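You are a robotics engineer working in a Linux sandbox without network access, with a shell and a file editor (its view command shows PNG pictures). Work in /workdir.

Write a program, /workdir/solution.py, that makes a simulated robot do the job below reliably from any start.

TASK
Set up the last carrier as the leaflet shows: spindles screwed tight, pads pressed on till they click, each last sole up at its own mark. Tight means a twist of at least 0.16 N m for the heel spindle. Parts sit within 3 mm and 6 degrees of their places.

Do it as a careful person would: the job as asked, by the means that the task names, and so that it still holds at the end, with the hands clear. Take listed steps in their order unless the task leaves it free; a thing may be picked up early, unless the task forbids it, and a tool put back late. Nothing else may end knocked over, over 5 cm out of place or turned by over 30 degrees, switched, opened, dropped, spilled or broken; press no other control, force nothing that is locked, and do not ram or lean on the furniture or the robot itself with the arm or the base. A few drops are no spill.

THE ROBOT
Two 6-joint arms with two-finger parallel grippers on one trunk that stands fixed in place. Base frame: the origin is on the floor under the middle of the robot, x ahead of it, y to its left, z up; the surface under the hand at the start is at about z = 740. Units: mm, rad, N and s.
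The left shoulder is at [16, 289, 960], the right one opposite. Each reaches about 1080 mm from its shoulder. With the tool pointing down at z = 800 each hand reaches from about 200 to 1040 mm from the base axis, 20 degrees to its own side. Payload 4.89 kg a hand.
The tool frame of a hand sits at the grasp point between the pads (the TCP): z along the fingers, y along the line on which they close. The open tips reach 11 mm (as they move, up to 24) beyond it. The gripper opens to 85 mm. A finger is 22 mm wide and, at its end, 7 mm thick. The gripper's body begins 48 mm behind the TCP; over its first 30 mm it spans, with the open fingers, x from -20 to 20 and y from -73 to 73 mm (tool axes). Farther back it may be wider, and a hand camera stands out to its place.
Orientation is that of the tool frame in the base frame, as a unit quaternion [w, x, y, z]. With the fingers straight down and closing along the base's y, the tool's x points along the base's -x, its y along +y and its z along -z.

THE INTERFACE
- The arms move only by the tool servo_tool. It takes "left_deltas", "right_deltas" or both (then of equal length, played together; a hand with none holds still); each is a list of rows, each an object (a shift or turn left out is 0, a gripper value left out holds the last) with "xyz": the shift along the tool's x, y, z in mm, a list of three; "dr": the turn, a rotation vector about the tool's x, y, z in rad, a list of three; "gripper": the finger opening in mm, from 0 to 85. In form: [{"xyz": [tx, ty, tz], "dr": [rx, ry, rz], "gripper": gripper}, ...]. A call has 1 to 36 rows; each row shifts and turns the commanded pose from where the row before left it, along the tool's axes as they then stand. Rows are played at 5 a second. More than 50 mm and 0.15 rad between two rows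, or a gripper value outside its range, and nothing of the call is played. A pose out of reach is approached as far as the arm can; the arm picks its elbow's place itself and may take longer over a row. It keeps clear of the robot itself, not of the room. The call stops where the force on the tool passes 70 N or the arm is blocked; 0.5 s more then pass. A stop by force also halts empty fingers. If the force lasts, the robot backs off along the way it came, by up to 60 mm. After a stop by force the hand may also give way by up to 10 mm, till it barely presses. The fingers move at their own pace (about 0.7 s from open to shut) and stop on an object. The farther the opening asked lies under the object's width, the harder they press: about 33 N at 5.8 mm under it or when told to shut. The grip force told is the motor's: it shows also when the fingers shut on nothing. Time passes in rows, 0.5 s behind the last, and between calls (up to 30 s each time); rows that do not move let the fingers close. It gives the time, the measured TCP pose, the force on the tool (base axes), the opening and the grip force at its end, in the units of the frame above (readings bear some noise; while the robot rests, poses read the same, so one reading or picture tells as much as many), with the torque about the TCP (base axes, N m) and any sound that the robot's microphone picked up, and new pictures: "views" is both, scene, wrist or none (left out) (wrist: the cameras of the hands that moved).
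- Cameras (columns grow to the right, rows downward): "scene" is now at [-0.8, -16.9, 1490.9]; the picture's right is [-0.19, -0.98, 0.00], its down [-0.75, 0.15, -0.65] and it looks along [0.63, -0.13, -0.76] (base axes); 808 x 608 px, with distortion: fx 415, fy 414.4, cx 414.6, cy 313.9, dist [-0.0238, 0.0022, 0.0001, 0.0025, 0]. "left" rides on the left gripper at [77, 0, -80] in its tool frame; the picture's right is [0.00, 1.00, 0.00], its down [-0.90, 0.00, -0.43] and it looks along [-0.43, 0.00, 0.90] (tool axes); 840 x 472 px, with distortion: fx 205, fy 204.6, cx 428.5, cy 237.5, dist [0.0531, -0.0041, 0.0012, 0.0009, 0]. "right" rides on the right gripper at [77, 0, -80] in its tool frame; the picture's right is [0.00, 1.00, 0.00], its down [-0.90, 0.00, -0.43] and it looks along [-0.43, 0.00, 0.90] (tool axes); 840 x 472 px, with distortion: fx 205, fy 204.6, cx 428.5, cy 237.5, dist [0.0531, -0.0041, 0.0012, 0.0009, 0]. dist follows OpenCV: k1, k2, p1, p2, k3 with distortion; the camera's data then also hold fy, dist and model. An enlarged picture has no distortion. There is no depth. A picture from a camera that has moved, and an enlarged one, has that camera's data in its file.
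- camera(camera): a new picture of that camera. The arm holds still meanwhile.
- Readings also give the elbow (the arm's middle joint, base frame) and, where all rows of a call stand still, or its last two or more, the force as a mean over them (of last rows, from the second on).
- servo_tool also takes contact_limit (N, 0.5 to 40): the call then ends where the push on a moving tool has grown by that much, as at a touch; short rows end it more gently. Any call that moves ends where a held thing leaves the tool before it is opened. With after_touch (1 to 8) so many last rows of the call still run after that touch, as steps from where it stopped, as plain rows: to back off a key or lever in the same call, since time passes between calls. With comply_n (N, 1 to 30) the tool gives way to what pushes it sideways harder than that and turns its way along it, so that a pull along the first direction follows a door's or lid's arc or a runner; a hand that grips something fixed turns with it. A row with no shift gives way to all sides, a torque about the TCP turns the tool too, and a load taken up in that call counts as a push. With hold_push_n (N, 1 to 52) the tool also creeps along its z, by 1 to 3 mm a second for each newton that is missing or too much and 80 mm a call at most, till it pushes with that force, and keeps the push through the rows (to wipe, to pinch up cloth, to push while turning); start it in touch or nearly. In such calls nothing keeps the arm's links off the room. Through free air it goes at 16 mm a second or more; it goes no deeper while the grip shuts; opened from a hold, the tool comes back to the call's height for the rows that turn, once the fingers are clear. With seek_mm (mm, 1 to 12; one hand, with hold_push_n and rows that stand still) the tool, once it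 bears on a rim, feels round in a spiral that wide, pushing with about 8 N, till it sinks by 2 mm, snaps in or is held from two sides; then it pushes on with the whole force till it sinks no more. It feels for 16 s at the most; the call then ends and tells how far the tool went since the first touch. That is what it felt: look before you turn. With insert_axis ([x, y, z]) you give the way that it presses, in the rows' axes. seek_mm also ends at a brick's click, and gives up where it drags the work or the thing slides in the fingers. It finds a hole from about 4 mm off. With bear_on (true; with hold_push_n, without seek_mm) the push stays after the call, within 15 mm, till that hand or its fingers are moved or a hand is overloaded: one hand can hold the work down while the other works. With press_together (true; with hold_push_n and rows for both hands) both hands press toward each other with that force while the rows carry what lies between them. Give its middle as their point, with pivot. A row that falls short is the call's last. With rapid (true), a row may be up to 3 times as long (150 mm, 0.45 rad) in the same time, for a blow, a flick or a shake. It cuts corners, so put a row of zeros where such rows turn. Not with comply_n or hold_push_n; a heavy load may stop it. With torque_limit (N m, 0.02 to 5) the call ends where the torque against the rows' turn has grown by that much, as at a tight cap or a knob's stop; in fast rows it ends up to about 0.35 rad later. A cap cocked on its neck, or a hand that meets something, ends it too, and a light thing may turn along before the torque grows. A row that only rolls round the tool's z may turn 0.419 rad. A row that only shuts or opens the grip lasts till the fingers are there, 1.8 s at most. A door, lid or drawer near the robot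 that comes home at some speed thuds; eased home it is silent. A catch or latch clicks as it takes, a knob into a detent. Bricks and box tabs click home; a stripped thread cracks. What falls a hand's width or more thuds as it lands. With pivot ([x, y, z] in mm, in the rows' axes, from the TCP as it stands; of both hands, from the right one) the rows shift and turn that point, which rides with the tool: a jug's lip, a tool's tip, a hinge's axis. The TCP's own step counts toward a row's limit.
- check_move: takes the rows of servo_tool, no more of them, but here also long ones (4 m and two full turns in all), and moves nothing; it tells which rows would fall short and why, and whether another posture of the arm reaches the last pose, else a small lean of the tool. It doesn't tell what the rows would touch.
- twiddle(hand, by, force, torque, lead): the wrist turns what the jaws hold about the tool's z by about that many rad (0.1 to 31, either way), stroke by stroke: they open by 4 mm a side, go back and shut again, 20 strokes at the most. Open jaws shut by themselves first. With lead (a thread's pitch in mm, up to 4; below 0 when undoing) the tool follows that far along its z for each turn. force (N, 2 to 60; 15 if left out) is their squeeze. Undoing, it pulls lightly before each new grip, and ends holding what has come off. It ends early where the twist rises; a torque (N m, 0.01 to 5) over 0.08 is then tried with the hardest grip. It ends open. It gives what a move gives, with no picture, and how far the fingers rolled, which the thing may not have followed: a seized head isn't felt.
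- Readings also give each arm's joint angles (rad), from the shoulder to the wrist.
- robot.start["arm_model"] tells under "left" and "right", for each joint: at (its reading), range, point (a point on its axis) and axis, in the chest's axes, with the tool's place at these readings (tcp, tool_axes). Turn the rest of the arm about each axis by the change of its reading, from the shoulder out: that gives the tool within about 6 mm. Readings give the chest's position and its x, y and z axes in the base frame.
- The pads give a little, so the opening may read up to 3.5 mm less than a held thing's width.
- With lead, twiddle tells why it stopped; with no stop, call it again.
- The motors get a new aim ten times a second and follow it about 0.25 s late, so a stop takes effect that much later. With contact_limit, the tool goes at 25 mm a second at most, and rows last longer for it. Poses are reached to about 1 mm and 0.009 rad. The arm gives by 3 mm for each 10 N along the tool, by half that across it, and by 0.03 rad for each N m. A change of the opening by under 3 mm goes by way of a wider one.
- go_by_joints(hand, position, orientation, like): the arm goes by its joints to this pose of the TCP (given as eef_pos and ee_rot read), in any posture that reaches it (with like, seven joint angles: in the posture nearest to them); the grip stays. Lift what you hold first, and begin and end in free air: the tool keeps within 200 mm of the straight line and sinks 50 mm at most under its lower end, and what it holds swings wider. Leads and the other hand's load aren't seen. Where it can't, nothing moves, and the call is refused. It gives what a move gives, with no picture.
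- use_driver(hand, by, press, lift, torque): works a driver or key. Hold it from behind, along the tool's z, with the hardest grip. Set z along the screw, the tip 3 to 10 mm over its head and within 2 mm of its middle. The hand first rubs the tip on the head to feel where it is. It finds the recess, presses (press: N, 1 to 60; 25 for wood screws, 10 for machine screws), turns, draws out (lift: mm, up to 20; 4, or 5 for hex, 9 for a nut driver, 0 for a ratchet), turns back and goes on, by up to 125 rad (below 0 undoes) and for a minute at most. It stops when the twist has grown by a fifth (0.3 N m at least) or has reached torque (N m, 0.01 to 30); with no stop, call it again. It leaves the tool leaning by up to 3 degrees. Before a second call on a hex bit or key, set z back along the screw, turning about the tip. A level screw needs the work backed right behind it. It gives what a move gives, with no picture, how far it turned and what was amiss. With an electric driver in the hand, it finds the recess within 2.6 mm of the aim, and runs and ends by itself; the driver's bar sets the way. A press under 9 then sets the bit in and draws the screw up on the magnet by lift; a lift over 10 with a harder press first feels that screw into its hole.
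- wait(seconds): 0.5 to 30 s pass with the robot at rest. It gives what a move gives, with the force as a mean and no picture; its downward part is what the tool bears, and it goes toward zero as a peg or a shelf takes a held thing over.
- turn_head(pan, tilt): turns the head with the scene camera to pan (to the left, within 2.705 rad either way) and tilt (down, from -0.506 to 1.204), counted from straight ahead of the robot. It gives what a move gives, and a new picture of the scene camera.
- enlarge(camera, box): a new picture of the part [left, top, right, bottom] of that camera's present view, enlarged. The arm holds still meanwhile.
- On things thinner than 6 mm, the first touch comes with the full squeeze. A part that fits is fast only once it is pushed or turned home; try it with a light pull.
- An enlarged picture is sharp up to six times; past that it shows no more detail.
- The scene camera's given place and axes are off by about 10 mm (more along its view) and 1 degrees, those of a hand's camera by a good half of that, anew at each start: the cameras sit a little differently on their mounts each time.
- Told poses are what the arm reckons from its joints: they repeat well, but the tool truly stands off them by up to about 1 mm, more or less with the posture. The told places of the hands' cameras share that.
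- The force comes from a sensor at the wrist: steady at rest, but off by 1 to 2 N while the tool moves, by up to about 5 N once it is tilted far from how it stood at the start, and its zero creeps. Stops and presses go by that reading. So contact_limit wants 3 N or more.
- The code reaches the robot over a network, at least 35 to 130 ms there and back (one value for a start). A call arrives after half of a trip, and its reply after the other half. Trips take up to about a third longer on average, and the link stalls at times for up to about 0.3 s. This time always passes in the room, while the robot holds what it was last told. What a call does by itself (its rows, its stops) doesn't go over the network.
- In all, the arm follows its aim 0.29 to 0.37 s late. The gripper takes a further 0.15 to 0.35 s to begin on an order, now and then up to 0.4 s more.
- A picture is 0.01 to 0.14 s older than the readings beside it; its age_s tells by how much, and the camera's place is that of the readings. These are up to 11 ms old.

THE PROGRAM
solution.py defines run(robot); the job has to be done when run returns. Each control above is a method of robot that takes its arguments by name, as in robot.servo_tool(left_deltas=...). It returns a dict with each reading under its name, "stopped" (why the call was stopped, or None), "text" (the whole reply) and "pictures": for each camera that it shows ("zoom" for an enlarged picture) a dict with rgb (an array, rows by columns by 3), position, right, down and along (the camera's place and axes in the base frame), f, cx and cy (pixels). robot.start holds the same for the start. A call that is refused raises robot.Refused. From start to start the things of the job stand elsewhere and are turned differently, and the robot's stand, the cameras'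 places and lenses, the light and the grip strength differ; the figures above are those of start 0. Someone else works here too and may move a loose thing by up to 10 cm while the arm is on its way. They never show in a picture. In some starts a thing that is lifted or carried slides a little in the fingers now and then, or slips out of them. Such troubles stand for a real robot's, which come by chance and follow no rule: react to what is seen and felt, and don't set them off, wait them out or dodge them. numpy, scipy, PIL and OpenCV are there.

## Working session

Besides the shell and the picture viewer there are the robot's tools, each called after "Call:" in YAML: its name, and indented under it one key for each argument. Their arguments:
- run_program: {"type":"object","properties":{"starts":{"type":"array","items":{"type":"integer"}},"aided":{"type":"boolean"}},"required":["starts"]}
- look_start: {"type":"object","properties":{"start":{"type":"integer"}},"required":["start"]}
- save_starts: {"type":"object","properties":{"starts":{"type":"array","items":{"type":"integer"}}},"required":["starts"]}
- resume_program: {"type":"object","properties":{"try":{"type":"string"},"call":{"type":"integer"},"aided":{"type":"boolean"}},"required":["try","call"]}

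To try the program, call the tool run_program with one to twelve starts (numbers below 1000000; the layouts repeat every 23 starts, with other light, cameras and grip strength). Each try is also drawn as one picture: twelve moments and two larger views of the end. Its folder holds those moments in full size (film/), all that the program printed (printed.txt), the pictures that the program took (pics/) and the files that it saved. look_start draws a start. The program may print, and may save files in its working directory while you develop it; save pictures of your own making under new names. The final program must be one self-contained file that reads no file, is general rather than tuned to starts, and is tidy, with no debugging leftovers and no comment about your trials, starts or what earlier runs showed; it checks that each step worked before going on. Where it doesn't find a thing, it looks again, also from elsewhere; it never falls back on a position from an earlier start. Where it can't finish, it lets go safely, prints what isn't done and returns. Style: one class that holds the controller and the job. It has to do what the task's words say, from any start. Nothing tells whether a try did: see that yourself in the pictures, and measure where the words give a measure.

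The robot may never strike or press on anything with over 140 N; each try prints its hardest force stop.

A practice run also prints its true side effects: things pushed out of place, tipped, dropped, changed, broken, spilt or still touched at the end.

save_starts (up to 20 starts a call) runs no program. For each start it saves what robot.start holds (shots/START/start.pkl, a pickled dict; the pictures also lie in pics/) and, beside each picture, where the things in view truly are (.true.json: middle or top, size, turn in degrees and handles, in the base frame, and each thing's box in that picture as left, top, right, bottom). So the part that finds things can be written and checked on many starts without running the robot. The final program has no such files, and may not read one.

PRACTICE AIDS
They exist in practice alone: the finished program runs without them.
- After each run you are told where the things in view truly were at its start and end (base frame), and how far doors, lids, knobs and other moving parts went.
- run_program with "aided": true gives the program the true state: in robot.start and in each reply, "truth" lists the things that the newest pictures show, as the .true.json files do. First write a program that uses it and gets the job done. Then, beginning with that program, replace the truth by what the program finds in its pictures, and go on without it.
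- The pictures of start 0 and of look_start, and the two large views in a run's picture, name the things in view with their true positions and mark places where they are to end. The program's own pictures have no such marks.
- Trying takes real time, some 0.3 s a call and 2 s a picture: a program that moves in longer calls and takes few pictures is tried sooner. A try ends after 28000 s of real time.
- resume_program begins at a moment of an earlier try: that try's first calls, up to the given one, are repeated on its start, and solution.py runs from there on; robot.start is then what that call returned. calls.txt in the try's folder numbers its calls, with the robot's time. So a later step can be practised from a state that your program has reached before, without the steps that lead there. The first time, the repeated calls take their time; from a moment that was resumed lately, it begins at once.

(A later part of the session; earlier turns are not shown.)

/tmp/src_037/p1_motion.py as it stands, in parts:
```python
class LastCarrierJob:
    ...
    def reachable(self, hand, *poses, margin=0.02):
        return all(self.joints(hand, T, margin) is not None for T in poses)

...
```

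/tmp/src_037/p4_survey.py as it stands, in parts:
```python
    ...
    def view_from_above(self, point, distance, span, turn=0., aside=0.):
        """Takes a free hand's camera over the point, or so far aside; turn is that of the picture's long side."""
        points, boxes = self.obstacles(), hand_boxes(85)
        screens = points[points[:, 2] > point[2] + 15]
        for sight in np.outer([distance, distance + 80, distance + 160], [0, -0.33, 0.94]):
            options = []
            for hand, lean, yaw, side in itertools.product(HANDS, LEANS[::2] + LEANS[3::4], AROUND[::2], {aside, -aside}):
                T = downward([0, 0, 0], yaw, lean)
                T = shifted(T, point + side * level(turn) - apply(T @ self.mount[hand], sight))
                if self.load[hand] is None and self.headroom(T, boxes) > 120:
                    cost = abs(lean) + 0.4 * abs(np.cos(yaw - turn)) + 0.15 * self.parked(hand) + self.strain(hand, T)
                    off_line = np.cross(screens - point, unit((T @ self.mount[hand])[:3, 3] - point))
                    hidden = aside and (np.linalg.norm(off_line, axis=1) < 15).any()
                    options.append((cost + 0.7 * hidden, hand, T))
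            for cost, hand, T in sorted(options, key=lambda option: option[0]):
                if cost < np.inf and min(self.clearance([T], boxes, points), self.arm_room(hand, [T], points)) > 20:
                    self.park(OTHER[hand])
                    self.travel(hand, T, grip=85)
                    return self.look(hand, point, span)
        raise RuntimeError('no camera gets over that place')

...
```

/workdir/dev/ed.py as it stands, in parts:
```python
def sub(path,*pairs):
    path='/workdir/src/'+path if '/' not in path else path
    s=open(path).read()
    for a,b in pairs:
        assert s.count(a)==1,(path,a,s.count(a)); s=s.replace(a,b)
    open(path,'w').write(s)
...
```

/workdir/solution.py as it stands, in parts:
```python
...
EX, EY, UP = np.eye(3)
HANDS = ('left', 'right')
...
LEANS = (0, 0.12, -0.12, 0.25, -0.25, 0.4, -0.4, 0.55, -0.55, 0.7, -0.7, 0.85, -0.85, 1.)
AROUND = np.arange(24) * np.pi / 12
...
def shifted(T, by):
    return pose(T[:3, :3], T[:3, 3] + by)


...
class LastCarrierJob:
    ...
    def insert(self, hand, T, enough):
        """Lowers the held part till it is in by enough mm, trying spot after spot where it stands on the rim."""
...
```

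```bash
cd /workdir && cat src/p0_head.py src/p9_end.py
```

```text
"""Sets up the last carrier: spindles, posts, pads, lot tag and lasts, in the leaflet's order.

Lengths are in mm, angles in rad, poses are 4 x 4 matrices. The work frame is the plate as it
was first found: x along the row of marks, y from the spindles to the posts, z up from its top.
"""
import itertools
from functools import partial
from types import SimpleNamespace as Record

import cv2
import numpy as np
from scipy.interpolate import CubicSpline, PchipInterpolator
from scipy.optimize import least_squares
from scipy.spatial import KDTree
from scipy.spatial.distance import cdist
from scipy.spatial.transform import Rotation

EX, EY, UP = np.eye(3)
HANDS = ('left', 'right')
OTHER = {'left': 'right', 'right': 'left'}
SIDE = {'left': 1, 'right': -1}
STILL = {'xyz': [0, 0, 0]}

# The right arm; the left one is its mirror image.
ARM_ROOT = np.array([60., -420., 960.])
UPPER_ARM, FOREARM, ARM_OFFSET, WRIST, HAND = 425., 392., 134., 100., 242.
TOOL_AT_ZERO = np.array([[-1., 0, 0], [0, 0, 1], [0, 1, 0]])
JOINT_LOW = np.array([-2.8, -1.5, 0.12, -1.05, 0.3, -3.0])
JOINT_HIGH = np.array([2.8, 1.8, 2.68, 4.6, 2.85, 3.0])
LINK_RADII = np.tile([95., 95., 85., 80., 80., 60.], 8)

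# The carrier.
PLATE_LEVEL = 761.
PLATE_HALF = np.array([205., 107.5])
MAT, TABLE = -12., -21.
MAT_EDGES = np.array([[-470., -222.], [470., 130.]])
BENCH = np.array([[-520., -270.], [520., 170.]])
TABLE_TOP = np.array([[-560., -280.], [560., 280.]])
COLUMNS = (-156., -52., 52., 156.)
SPINDLE_ROW, POST_ROW, MARK_ROW = -52.5, 78.5, -90.
HOLES = np.array([[x, y, 0.] for y in (SPINDLE_ROW, POST_ROW) for x in COLUMNS])
SLOT, SLOT_TOP = np.array([0., -99.1, 0.]), 16.
RACK_TOP, HOLDER_TOP = 8., 2.
LEAFLET = Record(half_width=330., foot=165., depth=130., height=275., slope=0.3)

# Colours as hue, its range and the least saturation.
TINTS = {'red': (3, 10, 0.42), 'orange': (19, 5, 0.55), 'yellow': (51, 11.5, 0.3), 'blue': (213, 16, 0.23)}

# The small parts. profile: (radius, height) over the seat; share: the least part of its picture that
# has its colour; stub: radius and length under the seat; depth: how far it goes in; stored: the
# seat's height at the start; pinch: the height at which it is gripped, and how far beyond the TCP;
# rim: how far beside its opening it stands firm; push: the force that sets it in.
KINDS = {
    'spindle': Record(profile=[(12.3, 0), (14, 2), (14, 26), (12.3, 28), (5.4, 28), (5.4, 69), (3.7, 72)],
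                      colour='yellow', share=0.12, stub=(5., 10.), depth=10., stored=RACK_TOP,
                      pinch=(16., 14.), width=28., opening=42., rim=7., push=9.),
    'post': Record(profile=[(10, 0), (10, 63), (4, 63), (4, 69.5), (2.7, 71)],
                   colour=None, stub=(5., 11.), depth=11., stored=RACK_TOP,
                   pinch=(36., 8.), width=20., opening=36., rim=7., push=9.),
    'pad': Record(profile=[(15, 0), (15, 11.8), (10, 14.2), (4, 15.8)],
                  colour='red', share=0.7, stub=(15., 0.), depth=8., stored=MAT,
                  pinch=(8., 18.), width=30., opening=44., push=10.),
    'tag': Record(profile=[(1, 0), (1, 34)], section=(20, 2),
                  colour='orange', share=0.35, stub=(1., 12.), depth=12., stored=HOLDER_TOP,
                  pinch=(22., 12.), width=4., opening=22., rim=4.5, push=4.),
    'hole': Record(profile=[(5.4, -0.1), (5.4, 0)], colour=None),
    'plate': Record(profile=[(1, -0.1), (1, 0)], section=PLATE_HALF, colour=None),
    'slot': Record(profile=[(1, 0), (1, SLOT_TOP)], section=(25, 7), colour=None)}
LEANS = (0, 0.12, -0.12, 0.25, -0.25, 0.4, -0.4, 0.55, -0.55, 0.7, -0.7, 0.85, -0.85, 1.)
AROUND = np.arange(24) * np.pi / 12
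PITCH = 1.5
UPRIGHT, RIGID = (3, 3, 0.01, 0.001, 0.001, 0.001), (0.1, 0.1, 0.1, 0.001, 0.001, 0.001)

# Sections of the larger right last, x from heel to toe and z from sole to thimble: x, z of sole
# and crest, y of sole and crest, and the half widths at the shares of the height in LAST_LEVELS.
LAST_LEVELS = np.array([0, .1, .28, .5, .72, .9, 1])
LAST_SECTIONS = np.array([
    [-114.5, -26.5, -14.4, -1.4, -1.8, 3.8, 5.2, 7.4, 6.3, 2.4, 1.0, 0.3],
    [-112.5, -35.9, -2.8, -1.7, -1.9, 7.5, 9.1, 11.5, 11.1, 8.0, 4.3, 0.3],
    [-107.5, -46.1, 15.4, -1.4, -1.9, 14.1, 17.0, 19.2, 17.8, 12.9, 7.0, 0.3],
    [-98.5, -48.1, 36.5, -0.5, -1.6, 21.7, 24.1, 23.0, 19.0, 14.0, 8.7, 4.7],
    [-84.5, -48.7, 44.9, -0.3, -1.7, 24.7, 27.4, 26.9, 20.7, 14.9, 11.4, 8.5],
    [-66.5, -46.9, 48.6, -0.1, -0.9, 25.8, 28.4, 28.4, 23.2, 16.7, 12.0, 9.6],
    [-48.5, -43.7, 50.2, 0.0, 0.6, 25.8, 28.4, 28.8, 24.2, 18.0, 13.2, 10.0],
    [-30.5, -41.3, 48.9, 0.1, 2.3, 26.3, 29.4, 29.5, 25.0, 18.5, 13.9, 9.8],
    [-12.5, -42.2, 35.8, 0.1, 3.6, 28.1, 31.6, 31.4, 27.6, 19.4, 13.1, 9.5],
    [5.5, -45.1, 16.1, 0.0, 4.3, 32.8, 35.7, 35.9, 31.4, 22.2, 15.2, 9.5],
    [23.5, -48.1, 1.9, -0.1, 4.1, 37.3, 39.5, 40.2, 36.1, 27.2, 18.8, 12.1],
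    [41.5, -46.1, -3.2, 0.4, 4.8, 38.6, 41.8, 41.3, 39.0, 32.1, 24.2, 15.8],
    [61.5, -37.1, -3.5, 2.3, 6.4, 37.0, 39.1, 39.0, 37.1, 33.1, 27.4, 20.6],
    [81.5, -24.7, -0.1, 4.5, 8.0, 33.3, 34.7, 34.8, 33.4, 31.2, 28.4, 23.5],
    [99.5, -13.5, 5.1, 6.5, 9.0, 29.4, 30.7, 30.5, 29.5, 27.9, 26.5, 23.7],
    [110.5, -4.3, 6.9, 7.9, 9.5, 27.2, 27.2, 26.7, 25.9, 24.8, 22.9, 20.8],
    [114.5, 0.2, 3.1, 8.5, 9.7, 19.9, 19.9, 19.9, 19.5, 18.8, 18.0, 17.4]])
LAST_SCALE = {'blue': np.ones(3), 'yellow': np.array([223 / 229, 84 / 85, 1])}
THIMBLE, HEEL = np.array([-71., 0.6, 49.]), np.array([-93., 0., -48.3])
BALANCE, LAST_SEAT, SOLE_OPENING, CARRY_HEIGHT = -15., 30., 76., 260.
LYING_HEIGHT, LYING_ROLL = 30.4, 1.78
PITCH_BY_ROLL = (0, 0.85, LYING_ROLL, 2.3, np.pi), (0, 0.09, 0.112, -0.1, -0.29)
FIRM_LEANS, FAR_LEANS = (0, 0.2, 0.35, -0.3), (0.5, 0.6, 0.7, -0.5)
AWKWARD = 'cannot be set in as it is held'
MEETING_SPOTS = {(-330, -40): 0., (330, -40): 0., (-330, -110): 0.3, (330, -110): 0.3, (0, -40): 0.5}
LAST_SPOTS = tuple(itertools.product((-410, -370, -330, -290, 290, 330, 370, 410), (-40, 10)))


def unit(v):
    return np.asarray(v, float) / np.linalg.norm(v)


def rot(v):
    return cv2.Rodrigues(np.array(v, float))[0]


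def rotvec(R):
    return Rotation.from_matrix(R[:3, :3]).as_rotvec()


def pose(R=None, p=(0, 0, 0)):
    T = np.eye(4)
    T[:3, :3] = np.eye(3) if R is None else R
    T[:3, 3] = p
    return T


def twist(x):
    """The pose that shifts by x[:3] and turns by the rotation vector x[3:]."""
    return pose(rot(x[3:6]), x[:3])


def inv(T):
    return pose(T[:3, :3].T, -T[:3, :3].T @ T[:3, 3])


def apply(T, points):
    return np.asarray(points, float) @ T[:3, :3].T + T[:3, 3]


def shifted(T, by):
    return pose(T[:3, :3], T[:3, 3] + by)


def turned(T, by, about):
    """The pose turned by a rotation vector about a point."""
    return pose(rot(by), about) @ pose(p=-np.asarray(about)) @ T


def heading(v):
    return np.arctan2(v[1], v[0])


def level(angle):
    return np.array([np.cos(angle), np.sin(angle), 0.])


def downward(p, yaw, lean=0.):
    """A tool pointing down whose camera looks toward yaw; lean tips the fingers that way."""
    return pose(rot(yaw * UP) @ rot((np.pi - lean) * EY), p)


def tilt(T):
    """The tool's angle from pointing straight down."""
    return np.arccos(np.clip(-T[2, 2], -1, 1))


def finger_reach(opening):
    """How far the finger tips stand beyond the TCP."""
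    return min(24., np.sqrt(57 ** 2 - max(0, opening / 2 - 5) ** 2) - 32)


def hand_boxes(opening):
    """The hand as boxes (low corner, high corner) in the tool frame."""
    g, e = opening / 2, finger_reach(opening)
    finger = np.array([[[-11, g, e - 8], [11, g + 8, e]], [[-12, g, e - 38], [12, g + 15, e - 8]],
                       [[-20, g + 4, -48], [20, g + 36, e - 38]],
                       [[-20, g / 2 + 6, -48], [20, g + 6, e / 2 - 46]]])
    body = [[[-20, -73, -78], [20, 73, -48]], [[-58, -45, -120], [40, 45, -74]],
            [[-50, -50, -300], [50, 50, -120]], [[38, -18, -112], [97, 18, -62]]]
    return np.concatenate([finger, np.sort(finger * [1, -1, 1], axis=1), body])


def corners(boxes):
    picks = np.array(list(itertools.product((0, 1), repeat=3)))
    return np.asarray(boxes, float)[:, picks, [0, 1, 2]].reshape(-1, 3)


def outside(points, low, high):
    """How far points lie beyond a rectangle in x or y; below 0 inside it."""
    points = np.asarray(points)[..., :2]
    return np.maximum(low - points, points - high).max(-1)


def cheapest(options):
    return min(options, key=lambda option: option[0], default=(np.inf, None, None, None))


def block(half_x, half_y, low, high, step=6.):
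    """Points that fill an upright block."""
    spans = ((-half_x, half_x), (-half_y, half_y), (low, high))
    axes = [np.linspace(a, b, int((b - a) / step) + 2) for a, b in spans]
    return np.stack(np.meshgrid(*axes), -1).reshape(-1, 3)


def filled(boxes, step):
    return np.concatenate([block(*(high - low)[:2] / 2, low[2], high[2], step) + (low + high) * [0.5, 0.5, 0]
                           for low, high in boxes])


def lathe(profile, section=None):
    """Rings of points on a turned part, or on a block with these half sizes."""
    if section is None:
        loop = np.array([level(angle)[:2] for angle in np.arange(48) * np.pi / 24])
    else:
        turns = np.array([[1, -1], [1, 1], [-1, 1], [-1, -1], [1, -1]]) * section
        loop = np.concatenate([np.linspace(a, b, int(np.abs(b - a).max() / 3) + 1, endpoint=False)
                               for a, b in zip(turns, turns[1:])])
    steps = [np.linspace(a, b, int(np.abs(np.subtract(b, a)).max() / 4) + 1, endpoint=False)
             for a, b in zip(profile, profile[1:])]
    return np.array([np.c_[r * loop, np.full(len(loop), z)] for r, z in np.vstack(steps + [profile[-1]])])


def last_rings(scale):
    """Rings of points on a last, from heel to toe."""
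    count, levels = len(LAST_SECTIONS), len(LAST_LEVELS)
    along = np.linspace(0, count - 1, 4 * count - 3)
    x = PchipInterpolator(np.arange(count), LAST_SECTIONS[:, 0])(along)[:, None]
    table = CubicSpline(np.arange(count), LAST_SECTIONS[:, 1:], bc_type='natural')(along)
    spread = CubicSpline(np.arange(levels), np.eye(levels), bc_type='natural')(np.arange(2 * levels - 1) / 2)
    share = spread @ LAST_LEVELS
    z = table[:, :1] + (table[:, 1:2] - table[:, :1]) * share
    y = table[:, 2:3] + (table[:, 3:4] - table[:, 2:3]) * share
    one, two = (np.stack([x + 0 * z, y + s * table[:, 4:] @ spread.T, z], -1) for s in (1, -1))
    crest = np.linspace(one[:, -1], two[:, -1], 5, axis=1)[:, 1:-1]
    sole = np.linspace(two[:, 0], one[:, 0], 10, axis=1)[:, 1:-1]
    return np.concatenate([one, crest, two[:, ::-1], sole], 1) * scale


def edges_of(rings):
    """The edges of the surface through the rings, each with the normals of its two faces."""
    caps = [np.broadcast_to(ring.mean(0), (1,) + ring.shape) for ring in (rings[0], rings[-1])]
    here = np.concatenate([caps[0], rings, caps[1]])
    ahead = np.roll(here, -1, 1)
    normals = np.cross(ahead[:-1] - here[1:], ahead[1:] - here[:-1])
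    normals *= np.sign((normals * (here[1:] - rings.mean((0, 1)))).sum())
    normals /= np.linalg.norm(normals, axis=2, keepdims=True)
    around = here[1:-1], ahead[1:-1], normals[:-1], normals[1:], here[2:]
    along = here[:-1], here[1:], np.roll(normals, 1, 1), normals, ahead[1:]
    a, b, one, two, beyond = (np.concatenate([x, y]).reshape(-1, 3) for x, y in zip(around, along))
    sharp = (one * two).sum(1) < np.where(np.maximum(one[:, 2], two[:, 2]) > 0.999, 0.9, 0.5)
    keep = ~sharp | ((one * (beyond - a)).sum(1) < 0)
    return Record(at=(a + b)[keep] / 2, run=(b - a)[keep], one=one[keep], two=two[keep], sharp=sharp[keep])


def new_part(kind, T, colour=None, foot=None):
    if kind == 'last':
        size = LAST_SCALE[colour] * [1, 1 if foot == 'R' else -1, 1]
        rings = last_rings(size)
        part = Record(colour=colour, share=0.45, foot=foot, thimble=THIMBLE * size,
                      stub=(0., 0.), depth=42., width=56., opening=85., misses=0, rebuffs=0)
    else:
        part = Record(**vars(KINDS[kind]))
        rings = lathe(part.profile, getattr(part, 'section', None))
    radius, length = getattr(part, 'stub', (0, 0))
    stub = [lathe([(radius, -length), (radius, 0)], getattr(part, 'section', None))] if length else []
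    whole = np.concatenate([piece[:-1] if kind == 'tag' else piece for piece in stub] + [rings])
    vars(part).update(kind=kind, pose=T, rings=whole, edges=edges_of(rings), bare=edges_of(whole),
                      middle=(rings.min((0, 1)) + rings.max((0, 1))) / 2, placed=False, lost=False, source=None)
    return part


def skin(part, T):
    return apply(T, part.rings.reshape(-1, 3))


def moved(part, T):
    """A copy of the part at another pose."""
    return Record(**{**vars(part), 'pose': T})


def fallen(part):
    return part.kind != 'last' and abs(part.pose[2, 2]) < 0.6


def rolled(last, p, yaw, roll):
    """A last on the mat with its toe toward yaw, rolled by that much from standing on its sole."""
    R = rot(yaw * UP) @ rot(-np.interp(abs(roll), *PITCH_BY_ROLL) * EY) @ rot(roll * EX)
    return pose(R, [p[0], p[1], MAT - (last.rings @ R[2]).min()])


def project(view, points):
    local = apply(inv(view.pose), points)
    return view.centre + view.f * local[..., :2] / np.maximum(local[..., 2:], 1.)


def on_plane(view, pixels, z):
    """Where the rays through these pixels meet the height z."""
    flat = (np.asarray(pixels, float) - view.centre) / view.f
    rays = np.concatenate([flat, np.ones_like(flat[..., :1])], -1) @ view.pose[:3, :3].T
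    return view.pose[:3, 3] + rays * (z - view.pose[2, 3]) / np.minimum(rays[..., 2:], -1e-3)


def sample(image, pixels):
    """The image at a grid of pixels; NaN outside it."""
    pixels = np.clip(pixels, -10, 9999).astype(np.float32)
    return cv2.remap(image, pixels[..., 0], pixels[..., 1], cv2.INTER_LINEAR, borderValue=(np.nan,) * 3)


def tint(rgb, colour):
    """How surely each pixel has that colour, from 0 to 1."""
    hue, spread, least = TINTS[colour]
    hsv = cv2.cvtColor(np.nan_to_num(rgb).astype(np.float32).reshape(-1, 1, 3), cv2.COLOR_RGB2HSV)
    h, s, v = np.moveaxis(hsv.reshape(rgb.shape), -1, 0)
    fits = np.minimum((spread - np.abs((h - hue + 180) % 360 - 180)) / 4, (s - least) / 0.12)
    return np.clip(np.minimum(fits, (v - 25) / 15) + 0.5, 0, 1)


def grid(low, high, step, z=0.):
    x, y = np.meshgrid(np.arange(low[0], high[0] + 1e-6, step), np.arange(low[1], high[1] + 1e-6, step))
    return np.stack([x, y, np.full_like(x, z, float)], -1)


def blobs(mask, least=1):
    """The connected parts of a mask, the largest first."""
    count, labels, stats, centres = cv2.connectedComponentsWithStats(mask.astype(np.uint8))
    found = [Record(index=i, labels=labels, area=stats[i, 4], box=stats[i, :4], centre=centres[i])
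             for i in range(1, count) if stats[i, 4] >= least]
    return sorted(found, key=lambda blob: -blob.area)



def run(robot):
    LastCarrierJob(robot).work()
```

```bash
cd /workdir && grep -n '.\{121,\}' src/*.py; python3 - <<'E'
import ast,re
s=open('/workdir/solution.py').read(); t=ast.parse(s)
names=[n.name for n in ast.walk(t) if isinstance(n,ast.FunctionDef)]
names+=[x.id for n in t.body if isinstance(n,ast.Assign) for tg in n.targets for x in ast.walk(tg) if isinstance(x,ast.Name)]
print([n for n in names if len(re.findall(r'\b'+n+r'\b',s))<2])
E
```

```text
src/p1_motion.py:272:        heights = [height for height in np.linspace(0, by, 9) if self.reachable(hand, shifted(T, height * UP), margin=-0.05)]
src/p4_survey.py:10:            for hand, lean, yaw, side in itertools.product(HANDS, LEANS[::2] + LEANS[3::4], AROUND[::2], {aside, -aside}):
['__init__']
```

```bash
cd /workdir && cat > /tmp/e.py <<'E'
import sys; sys.path.insert(0,'dev')
from ed import *
sub('src/p1_motion.py',("        heights = [height for height in np.linspace(0, by, 9) if self.reachable(hand, shifted(T, height * UP), margin=-0.05)]\n",
"        heights = [height for height in np.linspace(0, by, 9)\n                   if self.reachable(hand, shifted(T, height * UP), margin=-0.05)]\n"))
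sub('src/p4_survey.py',("        screens = points[points[:, 2] > point[2] + 15]\n","        screens, leans = points[points[:, 2] > point[2] + 15], LEANS[::2] + LEANS[3::4]\n"),
("itertools.product(HANDS, LEANS[::2] + LEANS[3::4], AROUND[::2], {aside, -aside})","itertools.product(HANDS, leans, AROUND[::2], {aside, -aside})"))
E
python3 /tmp/e.py && ./build.sh && rm -rf /tmp/src_037 && cp -r src /tmp/src_037 && cp solution.py /tmp/solution_037.py && sed -n 4,14p src/p4_survey.py && grep -n "open(\|pickle\|print(" solution.py
```

```text
2231 solution.py
    def view_from_above(self, point, distance, span, turn=0., aside=0.):
        """Takes a free hand's camera over the point, or so far aside; turn is that of the picture's long side."""
        points, boxes = self.obstacles(), hand_boxes(85)
        screens, leans = points[points[:, 2] > point[2] + 15], LEANS[::2] + LEANS[3::4]
        for sight in np.outer([distance, distance + 80, distance + 160], [0, -0.33, 0.94]):
            options = []
            for hand, lean, yaw, side in itertools.product(HANDS, leans, AROUND[::2], {aside, -aside}):
                T = downward([0, 0, 0], yaw, lean)
                T = shifted(T, point + side * level(turn) - apply(T @ self.mount[hand], sight))
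                if self.load[hand] is None and self.headroom(T, boxes) > 120:
                    cost = abs(lean) + 0.4 * abs(np.cos(yaw - turn)) + 0.15 * self.parked(hand) + self.strain(hand, T)
2215:                print(f'While withdrawing: {trouble}.')
2224:            print('The carrier is set up.')
2226:            print(f'Stopped because {trouble}. Not done: {", ".join(step[0] for step in steps)}.')
```

Call:
run_program:
  starts: [69,71,72,73,75,76,78,79,80,82]

```text
start 69: the program ran to its end; ended at 1533 s after 823 calls; force stops 0; side effects: none; picture: runs/037_start69/film.png
truly, at the start (base frame, mm): carrier plate middle [760.0, -146.0, 763.0], turned -134.0 degrees; toe post middle [448.0, -204.0, 799.0], turned -134.0 degrees; left-foot yellow last middle [960.0, 51.0, 779.0], turned -52.0 degrees; toe post middle [406.0, -247.0, 799.0], turned -134.0 degrees; right-foot yellow last middle [476.0, -442.0, 779.0], turned -37.0 degrees; toe post middle [364.0, -290.0, 799.0], turned -134.0 degrees; left-foot blue last middle [1050.0, 144.0, 779.0], turned -52.0 degrees; toe post middle [322.0, -333.0, 799.0], turned -134.0 degrees; right-foot blue last middle [567.0, -349.0, 779.0], turned -37.0 degrees; lot tag middle [630.0, -18.0, 774.0], turned -134.0 degrees; heel spindle middle [938.0, 296.0, 800.0], turned -134.0 degrees; toe pad middle [760.0, 144.0, 757.0], turned 146.0 degrees; heel spindle middle [896.0, 253.0, 800.0], turned -134.0 degrees; toe pad middle [699.0, 84.0, 757.0], turned -12.0 degrees; heel spindle middle [854.0, 210.0, 800.0], turned -134.0 degrees; toe pad middle [488.0, -103.0, 754.0], turned -82.0 degrees
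truly, at the end (base frame, mm): carrier plate middle [760.0, -146.0, 763.0], turned -134.0 degrees; toe post middle [925.0, -89.0, 791.0], turned 151.0 degrees; left-foot yellow last middle [881.0, -45.0, 840.0], turned -44.0 degrees; toe post middle [852.0, -163.0, 791.0], turned -135.0 degrees; right-foot yellow last middle [807.0, -119.0, 840.0], turned -44.0 degrees; toe post middle [780.0, -238.0, 791.0], turned -134.0 degrees; left-foot blue last middle [737.0, -196.0, 840.0], turned -45.0 degrees; toe post middle [707.0, -312.0, 791.0], turned -134.0 degrees; right-foot blue last middle [664.0, -270.0, 840.0], turned -44.0 degrees; lot tag middle [690.0, -76.0, 788.0], turned -134.0 degrees; heel spindle middle [759.0, -72.0, 792.0], turned -54.0 degrees; toe pad middle [780.0, -238.0, 832.0], turned 115.0 degrees; heel spindle middle [686.0, -146.0, 792.0], turned -53.0 degrees; toe pad middle [925.0, -89.0, 832.0], turned -27.0 degrees; heel spindle middle [613.0, -220.0, 792.0], turned -142.0 degrees; toe pad middle [707.0, -312.0, 832.0], turned -155.0 degrees
The carrier is set up.

start 71: the program ran to its end; ended at 1521 s after 802 calls; force stops 0; side effects: none; picture: runs/037_start71/film.png
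truly, at the start (base frame, mm): carrier plate middle [690.0, -68.0, 763.0], turned -135.0 degrees; toe post middle [378.0, -123.0, 799.0], turned -135.0 degrees; left-foot yellow last middle [892.0, 127.0, 779.0], turned -53.0 degrees; toe post middle [335.0, -166.0, 799.0], turned -135.0 degrees; right-foot yellow last middle [403.0, -362.0, 779.0], turned -37.0 degrees; toe post middle [293.0, -208.0, 799.0], turned -135.0 degrees; left-foot blue last middle [984.0, 218.0, 779.0], turned -53.0 degrees; toe post middle [250.0, -250.0, 799.0], turned -135.0 degrees; right-foot blue last middle [496.0, -269.0, 779.0], turned -37.0 degrees; lot tag middle [561.0, 61.0, 774.0], turned -135.0 degrees; heel spindle middle [873.0, 372.0, 800.0], turned -135.0 degrees; toe pad middle [660.0, 206.0, 757.0], turned 66.0 degrees; heel spindle middle [830.0, 329.0, 800.0], turned -135.0 degrees; toe pad middle [681.0, 148.0, 757.0], turned 176.0 degrees; heel spindle middle [788.0, 287.0, 800.0], turned -135.0 degrees; toe pad middle [536.0, 4.0, 757.0], turned 124.0 degrees
truly, at the end (base frame, mm): carrier plate middle [690.0, -68.0, 763.0], turned -135.0 degrees; toe post middle [635.0, -235.0, 791.0], turned -120.0 degrees; left-foot yellow last middle [811.0, 32.0, 840.0], turned -45.0 degrees; toe post middle [708.0, -160.0, 791.0], turned -120.0 degrees; right-foot yellow last middle [737.0, -43.0, 840.0], turned -45.0 degrees; toe post middle [782.0, -87.0, 791.0], turned -105.0 degrees; left-foot blue last middle [666.0, -119.0, 840.0], turned -46.0 degrees; toe post middle [855.0, -13.0, 791.0], turned -90.0 degrees; right-foot blue last middle [592.0, -193.0, 840.0], turned -45.0 degrees; lot tag middle [620.0, 1.0, 788.0], turned -135.0 degrees; heel spindle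 middle [616.0, -68.0, 792.0], turned -54.0 degrees; toe pad middle [782.0, -87.0, 832.0], turned 51.0 degrees; heel spindle middle [690.0, 5.0, 792.0], turned -53.0 degrees; toe pad middle [855.0, -13.0, 832.0], turned 176.0 degrees; heel spindle middle [543.0, -142.0, 792.0], turned -85.0 degrees; toe pad middle [708.0, -160.0, 832.0], turned 124.0 degrees
The carrier is set up.

start 72: the program ran to its end; ended at 1764 s after 884 calls; force stops 0; side effects: none; picture: runs/037_start72/film.png
truly, at the start (base frame, mm): carrier plate middle [832.0, -68.0, 763.0], turned -135.0 degrees; toe post middle [519.0, -123.0, 799.0], turned -135.0 degrees; left-foot yellow last middle [1033.0, 127.0, 779.0], turned -53.0 degrees; toe post middle [477.0, -166.0, 799.0], turned -135.0 degrees; right-foot yellow last middle [545.0, -362.0, 779.0], turned -37.0 degrees; toe post middle [434.0, -208.0, 799.0], turned -135.0 degrees; left-foot blue last middle [1125.0, 218.0, 779.0], turned -53.0 degrees; toe post middle [392.0, -250.0, 799.0], turned -135.0 degrees; right-foot blue last middle [637.0, -269.0, 779.0], turned -37.0 degrees; lot tag middle [703.0, 61.0, 774.0], turned -135.0 degrees; heel spindle middle [1014.0, 372.0, 800.0], turned -135.0 degrees; toe pad middle [868.0, 189.0, 757.0], turned -20.0 degrees; heel spindle middle [972.0, 329.0, 800.0], turned -135.0 degrees; toe pad middle [728.0, 114.0, 757.0], turned -30.0 degrees; heel spindle middle [929.0, 287.0, 800.0], turned -135.0 degrees; toe pad middle [663.0, 22.0, 757.0], turned 76.0 degrees
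truly, at the end (base frame, mm): carrier plate middle [831.0, -68.0, 763.0], turned -135.0 degrees; toe post middle [997.0, -14.0, 791.0], turned -13.0 degrees; left-foot yellow last middle [953.0, 31.0, 840.0], turned -45.0 degrees; toe post middle [924.0, -87.0, 791.0], turned -134.0 degrees; right-foot yellow last middle [879.0, -43.0, 840.0], turned -45.0 degrees; toe post middle [851.0, -161.0, 791.0], turned -135.0 degrees; left-foot blue last middle [809.0, -117.0, 840.0], turned -45.0 degrees; toe post middle [777.0, -234.0, 791.0], turned -135.0 degrees; right-foot blue last middle [734.0, -193.0, 840.0], turned -45.0 degrees; lot tag middle [762.0, 2.0, 788.0], turned -135.0 degrees; heel spindle middle [684.0, -142.0, 792.0], turned -174.0 degrees; toe pad middle [777.0, -234.0, 832.0], turned -5.0 degrees; heel spindle middle [758.0, -68.0, 792.0], turned -39.0 degrees; toe pad middle [851.0, -161.0, 832.0], turned -51.0 degrees; heel spindle middle [831.0, 6.0, 792.0], turned -81.0 degrees; toe pad middle [997.0, -14.0, 832.0], turned 61.0 degrees
The carrier is set up.

start 73: the program ran to its end; ended at 1585 s after 828 calls; force stops 0; side effects: none; picture: runs/037_start73/film.png
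truly, at the start (base frame, mm): carrier plate middle [765.0, -68.0, 763.0], turned -135.0 degrees; toe post middle [452.0, -124.0, 799.0], turned -135.0 degrees; left-foot yellow last middle [966.0, 127.0, 779.0], turned -53.0 degrees; toe post middle [410.0, -167.0, 799.0], turned -135.0 degrees; right-foot yellow last middle [479.0, -362.0, 779.0], turned -37.0 degrees; toe post middle [368.0, -209.0, 799.0], turned -135.0 degrees; left-foot blue last middle [1057.0, 219.0, 779.0], turned -53.0 degrees; toe post middle [325.0, -252.0, 799.0], turned -135.0 degrees; right-foot blue last middle [571.0, -270.0, 779.0], turned -37.0 degrees; lot tag middle [636.0, 60.0, 774.0], turned -135.0 degrees; heel spindle middle [946.0, 372.0, 800.0], turned -135.0 degrees; toe pad middle [728.0, 201.0, 757.0], turned -70.0 degrees; heel spindle middle [904.0, 330.0, 800.0], turned -135.0 degrees; toe pad middle [683.0, 104.0, 757.0], turned 172.0 degrees; heel spindle middle [861.0, 287.0, 800.0], turned -135.0 degrees; toe pad middle [647.0, 21.0, 757.0], turned -10.0 degrees
truly, at the end (base frame, mm): carrier plate middle [764.0, -68.0, 763.0], turned -135.0 degrees; toe post middle [857.0, -86.0, 791.0], turned -151.0 degrees; left-foot yellow last middle [884.0, 32.0, 840.0], turned -45.0 degrees; toe post middle [783.0, -160.0, 791.0], turned -151.0 degrees; right-foot yellow last middle [811.0, -42.0, 840.0], turned -44.0 degrees; toe post middle [929.0, -13.0, 791.0], turned -30.0 degrees; left-foot blue last middle [740.0, -118.0, 840.0], turned -45.0 degrees; toe post middle [710.0, -235.0, 791.0], turned -135.0 degrees; right-foot blue last middle [667.0, -192.0, 840.0], turned -45.0 degrees; lot tag middle [693.0, 1.0, 788.0], turned -135.0 degrees; heel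 spindle middle [617.0, -142.0, 792.0], turned -175.0 degrees; toe pad middle [710.0, -235.0, 832.0], turned -99.0 degrees; heel spindle middle [763.0, 6.0, 792.0], turned -77.0 degrees; toe pad middle [929.0, -13.0, 832.0], turned 171.0 degrees; heel spindle middle [690.0, -68.0, 792.0], turned -144.0 degrees; toe pad middle [857.0, -86.0, 832.0], turned -26.0 degrees
The carrier is set up.

start 75: the program ran to its end; ended at 1555 s after 817 calls; force stops 0; side effects: none; picture: runs/037_start75/film.png
truly, at the start (base frame, mm): carrier plate middle [761.0, -68.0, 763.0], turned -135.0 degrees; toe post middle [448.0, -123.0, 799.0], turned -135.0 degrees; left-foot yellow last middle [963.0, 127.0, 779.0], turned -53.0 degrees; toe post middle [406.0, -166.0, 799.0], turned -135.0 degrees; right-foot yellow last middle [474.0, -362.0, 779.0], turned -37.0 degrees; toe post middle [363.0, -208.0, 799.0], turned -135.0 degrees; left-foot blue last middle [1054.0, 218.0, 779.0], turned -53.0 degrees; toe post middle [321.0, -250.0, 799.0], turned -135.0 degrees; right-foot blue last middle [566.0, -269.0, 779.0], turned -37.0 degrees; lot tag middle [632.0, 61.0, 774.0], turned -135.0 degrees; heel spindle middle [943.0, 372.0, 800.0], turned -135.0 degrees; toe pad middle [726.0, 193.0, 757.0], turned -138.0 degrees; heel spindle middle [901.0, 329.0, 800.0], turned -135.0 degrees; toe pad middle [694.0, 155.0, 757.0], turned 127.0 degrees; heel spindle middle [858.0, 287.0, 800.0], turned -135.0 degrees; toe pad middle [525.0, -11.0, 757.0], turned 170.0 degrees
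truly, at the end (base frame, mm): carrier plate middle [761.0, -68.0, 763.0], turned -135.0 degrees; toe post middle [927.0, -14.0, 791.0], turned 179.0 degrees; left-foot yellow last middle [882.0, 31.0, 840.0], turned -45.0 degrees; toe post middle [853.0, -87.0, 791.0], turned -135.0 degrees; right-foot yellow last middle [809.0, -42.0, 840.0], turned -44.0 degrees; toe post middle [780.0, -160.0, 791.0], turned -135.0 degrees; left-foot blue last middle [737.0, -118.0, 840.0], turned -45.0 degrees; toe post middle [706.0, -234.0, 791.0], turned -132.0 degrees; right-foot blue last middle [664.0, -192.0, 840.0], turned -45.0 degrees; lot tag middle [690.0, 1.0, 788.0], turned -135.0 degrees; heel spindle middle [834.0, 79.0, 792.0], turned -38.0 degrees; toe pad middle [706.0, -234.0, 832.0], turned -168.0 degrees; heel spindle middle [613.0, -142.0, 792.0], turned -161.0 degrees; toe pad middle [853.0, -87.0, 832.0], turned 112.0 degrees; heel spindle middle [687.0, -68.0, 792.0], turned -69.0 degrees; toe pad middle [927.0, -14.0, 832.0], turned 155.0 degrees
The carrier is set up.

start 76: the program ran to its end; ended at 1501 s after 777 calls; force stops 0; side effects: none; picture: runs/037_start76/film.png
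truly, at the start (base frame, mm): carrier plate middle [486.0, 490.0, 763.0], turned -90.0 degrees; toe post middle [304.0, 230.0, 799.0], turned -90.0 degrees; left-foot yellow last middle [491.0, 770.0, 779.0], turned -8.0 degrees; toe post middle [304.0, 170.0, 799.0], turned -90.0 degrees; right-foot yellow last middle [491.0, 80.0, 779.0], turned 8.0 degrees; toe post middle [304.0, 110.0, 799.0], turned -90.0 degrees; left-foot blue last middle [491.0, 900.0, 779.0], turned -8.0 degrees; toe post middle [304.0, 50.0, 799.0], turned -90.0 degrees; right-foot blue last middle [491.0, 210.0, 779.0], turned 8.0 degrees; lot tag middle [304.0, 490.0, 774.0], turned -90.0 degrees; heel spindle middle [304.0, 930.0, 800.0], turned -90.0 degrees; toe pad middle [290.0, 649.0, 757.0], turned -64.0 degrees; heel spindle middle [304.0, 870.0, 800.0], turned -90.0 degrees; toe pad middle [285.0, 597.0, 757.0], turned 175.0 degrees; heel spindle middle [304.0, 810.0, 800.0], turned -90.0 degrees; toe pad middle [289.0, 353.0, 757.0], turned -36.0 degrees
truly, at the end (base frame, mm): carrier plate middle [486.0, 490.0, 763.0], turned -90.0 degrees; toe post middle [564.0, 334.0, 791.0], turned -90.0 degrees; left-foot yellow last middle [501.0, 647.0, 840.0], turned 0.0 degrees; toe post middle [565.0, 437.0, 791.0], turned -45.0 degrees; right-foot yellow last middle [501.0, 542.0, 840.0], turned 0.0 degrees; toe post middle [564.0, 542.0, 791.0], turned -30.0 degrees; left-foot blue last middle [504.0, 438.0, 840.0], turned 0.0 degrees; toe post middle [564.0, 646.0, 791.0], turned -16.0 degrees; right-foot blue last middle [505.0, 334.0, 840.0], turned 0.0 degrees; lot tag middle [387.0, 489.0, 788.0], turned -90.0 degrees; heel spindle middle [433.0, 646.0, 792.0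], turned -8.0 degrees; toe pad middle [564.0, 646.0, 832.0], turned -109.0 degrees; heel spindle middle [433.0, 438.0, 792.0], turned -130.0 degrees; toe pad middle [564.0, 542.0, 832.0], turned 131.0 degrees; heel spindle middle [433.0, 542.0, 792.0], turned -114.0 degrees; toe pad middle [564.0, 334.0, 832.0], turned -51.0 degrees
The carrier is set up.

start 78: the program ran to its end; ended at 1601 s after 812 calls; force stops 0; side effects: none; picture: runs/037_start78/film.png
truly, at the start (base frame, mm): carrier plate middle [726.0, -104.0, 763.0], turned -135.0 degrees; toe post middle [413.0, -158.0, 799.0], turned -135.0 degrees; left-foot yellow last middle [927.0, 91.0, 779.0], turned -53.0 degrees; toe post middle [370.0, -201.0, 799.0], turned -135.0 degrees; right-foot yellow last middle [439.0, -397.0, 779.0], turned -37.0 degrees; toe post middle [328.0, -243.0, 799.0], turned -135.0 degrees; left-foot blue last middle [1019.0, 183.0, 779.0], turned -53.0 degrees; toe post middle [286.0, -286.0, 799.0], turned -135.0 degrees; right-foot blue last middle [531.0, -305.0, 779.0], turned -37.0 degrees; lot tag middle [597.0, 25.0, 774.0], turned -135.0 degrees; heel spindle middle [908.0, 336.0, 800.0], turned -135.0 degrees; toe pad middle [724.0, 153.0, 757.0], turned -135.0 degrees; heel spindle middle [866.0, 294.0, 800.0], turned -135.0 degrees; toe pad middle [581.0, 70.0, 754.0], turned 107.0 degrees; heel spindle middle [823.0, 252.0, 800.0], turned -135.0 degrees; toe pad middle [561.0, -68.0, 757.0], turned 106.0 degrees
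truly, at the end (base frame, mm): carrier plate middle [726.0, -104.0, 763.0], turned -135.0 degrees; toe post middle [892.0, -49.0, 791.0], turned -15.0 degrees; left-foot yellow last middle [846.0, -5.0, 840.0], turned -46.0 degrees; toe post middle [818.0, -122.0, 791.0], turned -135.0 degrees; right-foot yellow last middle [773.0, -78.0, 840.0], turned -45.0 degrees; toe post middle [745.0, -196.0, 791.0], turned -135.0 degrees; left-foot blue last middle [702.0, -153.0, 840.0], turned -45.0 degrees; toe post middle [672.0, -269.0, 791.0], turned -76.0 degrees; right-foot blue last middle [629.0, -227.0, 840.0], turned -45.0 degrees; lot tag middle [657.0, -34.0, 788.0], turned -135.0 degrees; heel spindle middle [578.0, -177.0, 792.0], turned -171.0 degrees; toe pad middle [818.0, -122.0, 832.0], turned -150.0 degrees; heel spindle middle [725.0, -30.0, 792.0], turned -158.0 degrees; toe pad middle [745.0, -196.0, 832.0], turned 65.0 degrees; heel spindle middle [799.0, 44.0, 792.0], turned -52.0 degrees; toe pad middle [892.0, -49.0, 832.0], turned 31.0 degrees
The carrier is set up.

start 79: the program ran to its end; ended at 2111 s after 1144 calls; force stops 0; side effects: none; picture: runs/037_start79/film.png
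truly, at the start (base frame, mm): carrier plate middle [832.0, -68.0, 763.0], turned -135.0 degrees; toe post middle [519.0, -123.0, 799.0], turned -135.0 degrees; left-foot yellow last middle [1033.0, 127.0, 779.0], turned -53.0 degrees; toe post middle [477.0, -166.0, 799.0], turned -135.0 degrees; right-foot yellow last middle [545.0, -362.0, 779.0], turned -37.0 degrees; toe post middle [434.0, -208.0, 799.0], turned -135.0 degrees; left-foot blue last middle [1125.0, 218.0, 779.0], turned -53.0 degrees; toe post middle [392.0, -250.0, 799.0], turned -135.0 degrees; right-foot blue last middle [637.0, -269.0, 779.0], turned -37.0 degrees; lot tag middle [703.0, 61.0, 774.0], turned -135.0 degrees; heel spindle middle [1014.0, 372.0, 800.0], turned -135.0 degrees; toe pad middle [776.0, 153.0, 757.0], turned -143.0 degrees; heel spindle middle [972.0, 329.0, 800.0], turned -135.0 degrees; toe pad middle [781.0, 84.0, 757.0], turned 168.0 degrees; heel spindle middle [929.0, 287.0, 800.0], turned -135.0 degrees; toe pad middle [614.0, -36.0, 757.0], turned -51.0 degrees
truly, at the end (base frame, mm): carrier plate middle [832.0, -68.0, 763.0], turned -135.0 degrees; toe post middle [997.0, -14.0, 791.0], turned -15.0 degrees; left-foot yellow last middle [952.0, 31.0, 840.0], turned -45.0 degrees; toe post middle [924.0, -87.0, 791.0], turned -151.0 degrees; right-foot yellow last middle [879.0, -42.0, 840.0], turned -45.0 degrees; toe post middle [851.0, -161.0, 791.0], turned -135.0 degrees; left-foot blue last middle [807.0, -118.0, 840.0], turned -45.0 degrees; toe post middle [778.0, -234.0, 791.0], turned -135.0 degrees; right-foot blue last middle [734.0, -192.0, 840.0], turned -45.0 degrees; lot tag middle [761.0, 0.0, 794.0], turned -135.0 degrees; heel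 spindle middle [684.0, -142.0, 792.0], turned -158.0 degrees; toe pad middle [924.0, -87.0, 832.0], turned -158.0 degrees; heel spindle middle [758.0, -68.0, 792.0], turned -39.0 degrees; toe pad middle [851.0, -161.0, 832.0], turned 153.0 degrees; heel spindle middle [831.0, 6.0, 792.0], turned -115.0 degrees; toe pad middle [778.0, -234.0, 832.0], turned -66.0 degrees
The carrier is set up.

start 80: the program ran to its end; ended at 1625 s after 877 calls; force stops 0; side effects: none; picture: runs/037_start80/film.png
truly, at the start (base frame, mm): carrier plate middle [726.0, -104.0, 763.0], turned -135.0 degrees; toe post middle [413.0, -158.0, 799.0], turned -135.0 degrees; left-foot yellow last middle [927.0, 92.0, 779.0], turned -53.0 degrees; toe post middle [371.0, -201.0, 799.0], turned -135.0 degrees; right-foot yellow last middle [439.0, -397.0, 779.0], turned -37.0 degrees; toe post middle [328.0, -243.0, 799.0], turned -135.0 degrees; left-foot blue last middle [1019.0, 183.0, 779.0], turned -53.0 degrees; toe post middle [286.0, -286.0, 799.0], turned -135.0 degrees; right-foot blue last middle [531.0, -305.0, 779.0], turned -37.0 degrees; lot tag middle [597.0, 25.0, 774.0], turned -135.0 degrees; heel spindle middle [908.0, 337.0, 800.0], turned -135.0 degrees; toe pad middle [764.0, 148.0, 757.0], turned -2.0 degrees; heel spindle middle [865.0, 294.0, 800.0], turned -135.0 degrees; toe pad middle [711.0, 120.0, 757.0], turned -168.0 degrees; heel spindle middle [823.0, 252.0, 800.0], turned -135.0 degrees; toe pad middle [540.0, -11.0, 757.0], turned -40.0 degrees
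truly, at the end (base frame, mm): carrier plate middle [726.0, -103.0, 763.0], turned -135.0 degrees; toe post middle [891.0, -49.0, 791.0], turned -14.0 degrees; left-foot yellow last middle [847.0, -3.0, 840.0], turned -45.0 degrees; toe post middle [817.0, -122.0, 791.0], turned -135.0 degrees; right-foot yellow last middle [773.0, -78.0, 840.0], turned -45.0 degrees; toe post middle [744.0, -195.0, 791.0], turned -135.0 degrees; left-foot blue last middle [702.0, -152.0, 840.0], turned -45.0 degrees; toe post middle [670.0, -268.0, 791.0], turned -90.0 degrees; right-foot blue last middle [629.0, -226.0, 840.0], turned -44.0 degrees; lot tag middle [656.0, -34.0, 788.0], turned -135.0 degrees; heel spindle middle [799.0, 44.0, 792.0], turned -64.0 degrees; toe pad middle [670.0, -268.0, 832.0], turned -33.0 degrees; heel spindle middle [578.0, -176.0, 792.0], turned -173.0 degrees; toe pad middle [817.0, -122.0, 832.0], turned 177.0 degrees; heel spindle middle [652.0, -103.0, 792.0], turned 120.0 degrees; toe pad middle [891.0, -49.0, 832.0], turned -55.0 degrees
The carrier is set up.

start 82: the program ran to its end; ended at 1630 s after 862 calls; force stops 0; side effects: none; picture: runs/037_start82/film.png
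truly, at the start (base frame, mm): carrier plate middle [536.0, 490.0, 763.0], turned -90.0 degrees; toe post middle [354.0, 230.0, 799.0], turned -90.0 degrees; left-foot yellow last middle [541.0, 770.0, 779.0], turned -8.0 degrees; toe post middle [354.0, 170.0, 799.0], turned -90.0 degrees; right-foot yellow last middle [541.0, 80.0, 779.0], turned 8.0 degrees; toe post middle [354.0, 110.0, 799.0], turned -90.0 degrees; left-foot blue last middle [541.0, 900.0, 779.0], turned -8.0 degrees; toe post middle [354.0, 50.0, 799.0], turned -90.0 degrees; right-foot blue last middle [541.0, 210.0, 779.0], turned 8.0 degrees; lot tag middle [354.0, 490.0, 774.0], turned -90.0 degrees; heel spindle middle [354.0, 930.0, 800.0], turned -90.0 degrees; toe pad middle [381.0, 677.0, 757.0], turned 174.0 degrees; heel spindle middle [354.0, 870.0, 800.0], turned -90.0 degrees; toe pad middle [354.0, 605.0, 757.0], turned -90.0 degrees; heel spindle middle [354.0, 810.0, 800.0], turned -90.0 degrees; toe pad middle [349.0, 412.0, 757.0], turned 175.0 degrees
truly, at the end (base frame, mm): carrier plate middle [536.0, 490.0, 763.0], turned -90.0 degrees; toe post middle [614.0, 334.0, 791.0], turned -75.0 degrees; left-foot yellow last middle [552.0, 647.0, 840.0], turned 0.0 degrees; toe post middle [615.0, 437.0, 791.0], turned -60.0 degrees; right-foot yellow last middle [551.0, 542.0, 840.0], turned 0.0 degrees; toe post middle [614.0, 542.0, 791.0], turned -30.0 degrees; left-foot blue last middle [555.0, 439.0, 840.0], turned 0.0 degrees; toe post middle [615.0, 646.0, 791.0], turned -15.0 degrees; right-foot blue last middle [555.0, 333.0, 840.0], turned 0.0 degrees; lot tag middle [438.0, 490.0, 788.0], turned -90.0 degrees; heel spindle middle [484.0, 646.0, 792.0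], turned -46.0 degrees; toe pad middle [615.0, 646.0, 832.0], turned 145.0 degrees; heel spindle middle [483.0, 334.0, 792.0], turned -144.0 degrees; toe pad middle [614.0, 542.0, 832.0], turned -120.0 degrees; heel spindle middle [484.0, 542.0, 792.0], turned -129.0 degrees; toe pad middle [614.0, 334.0, 832.0], turned 161.0 degrees
The carrier is set up.
```

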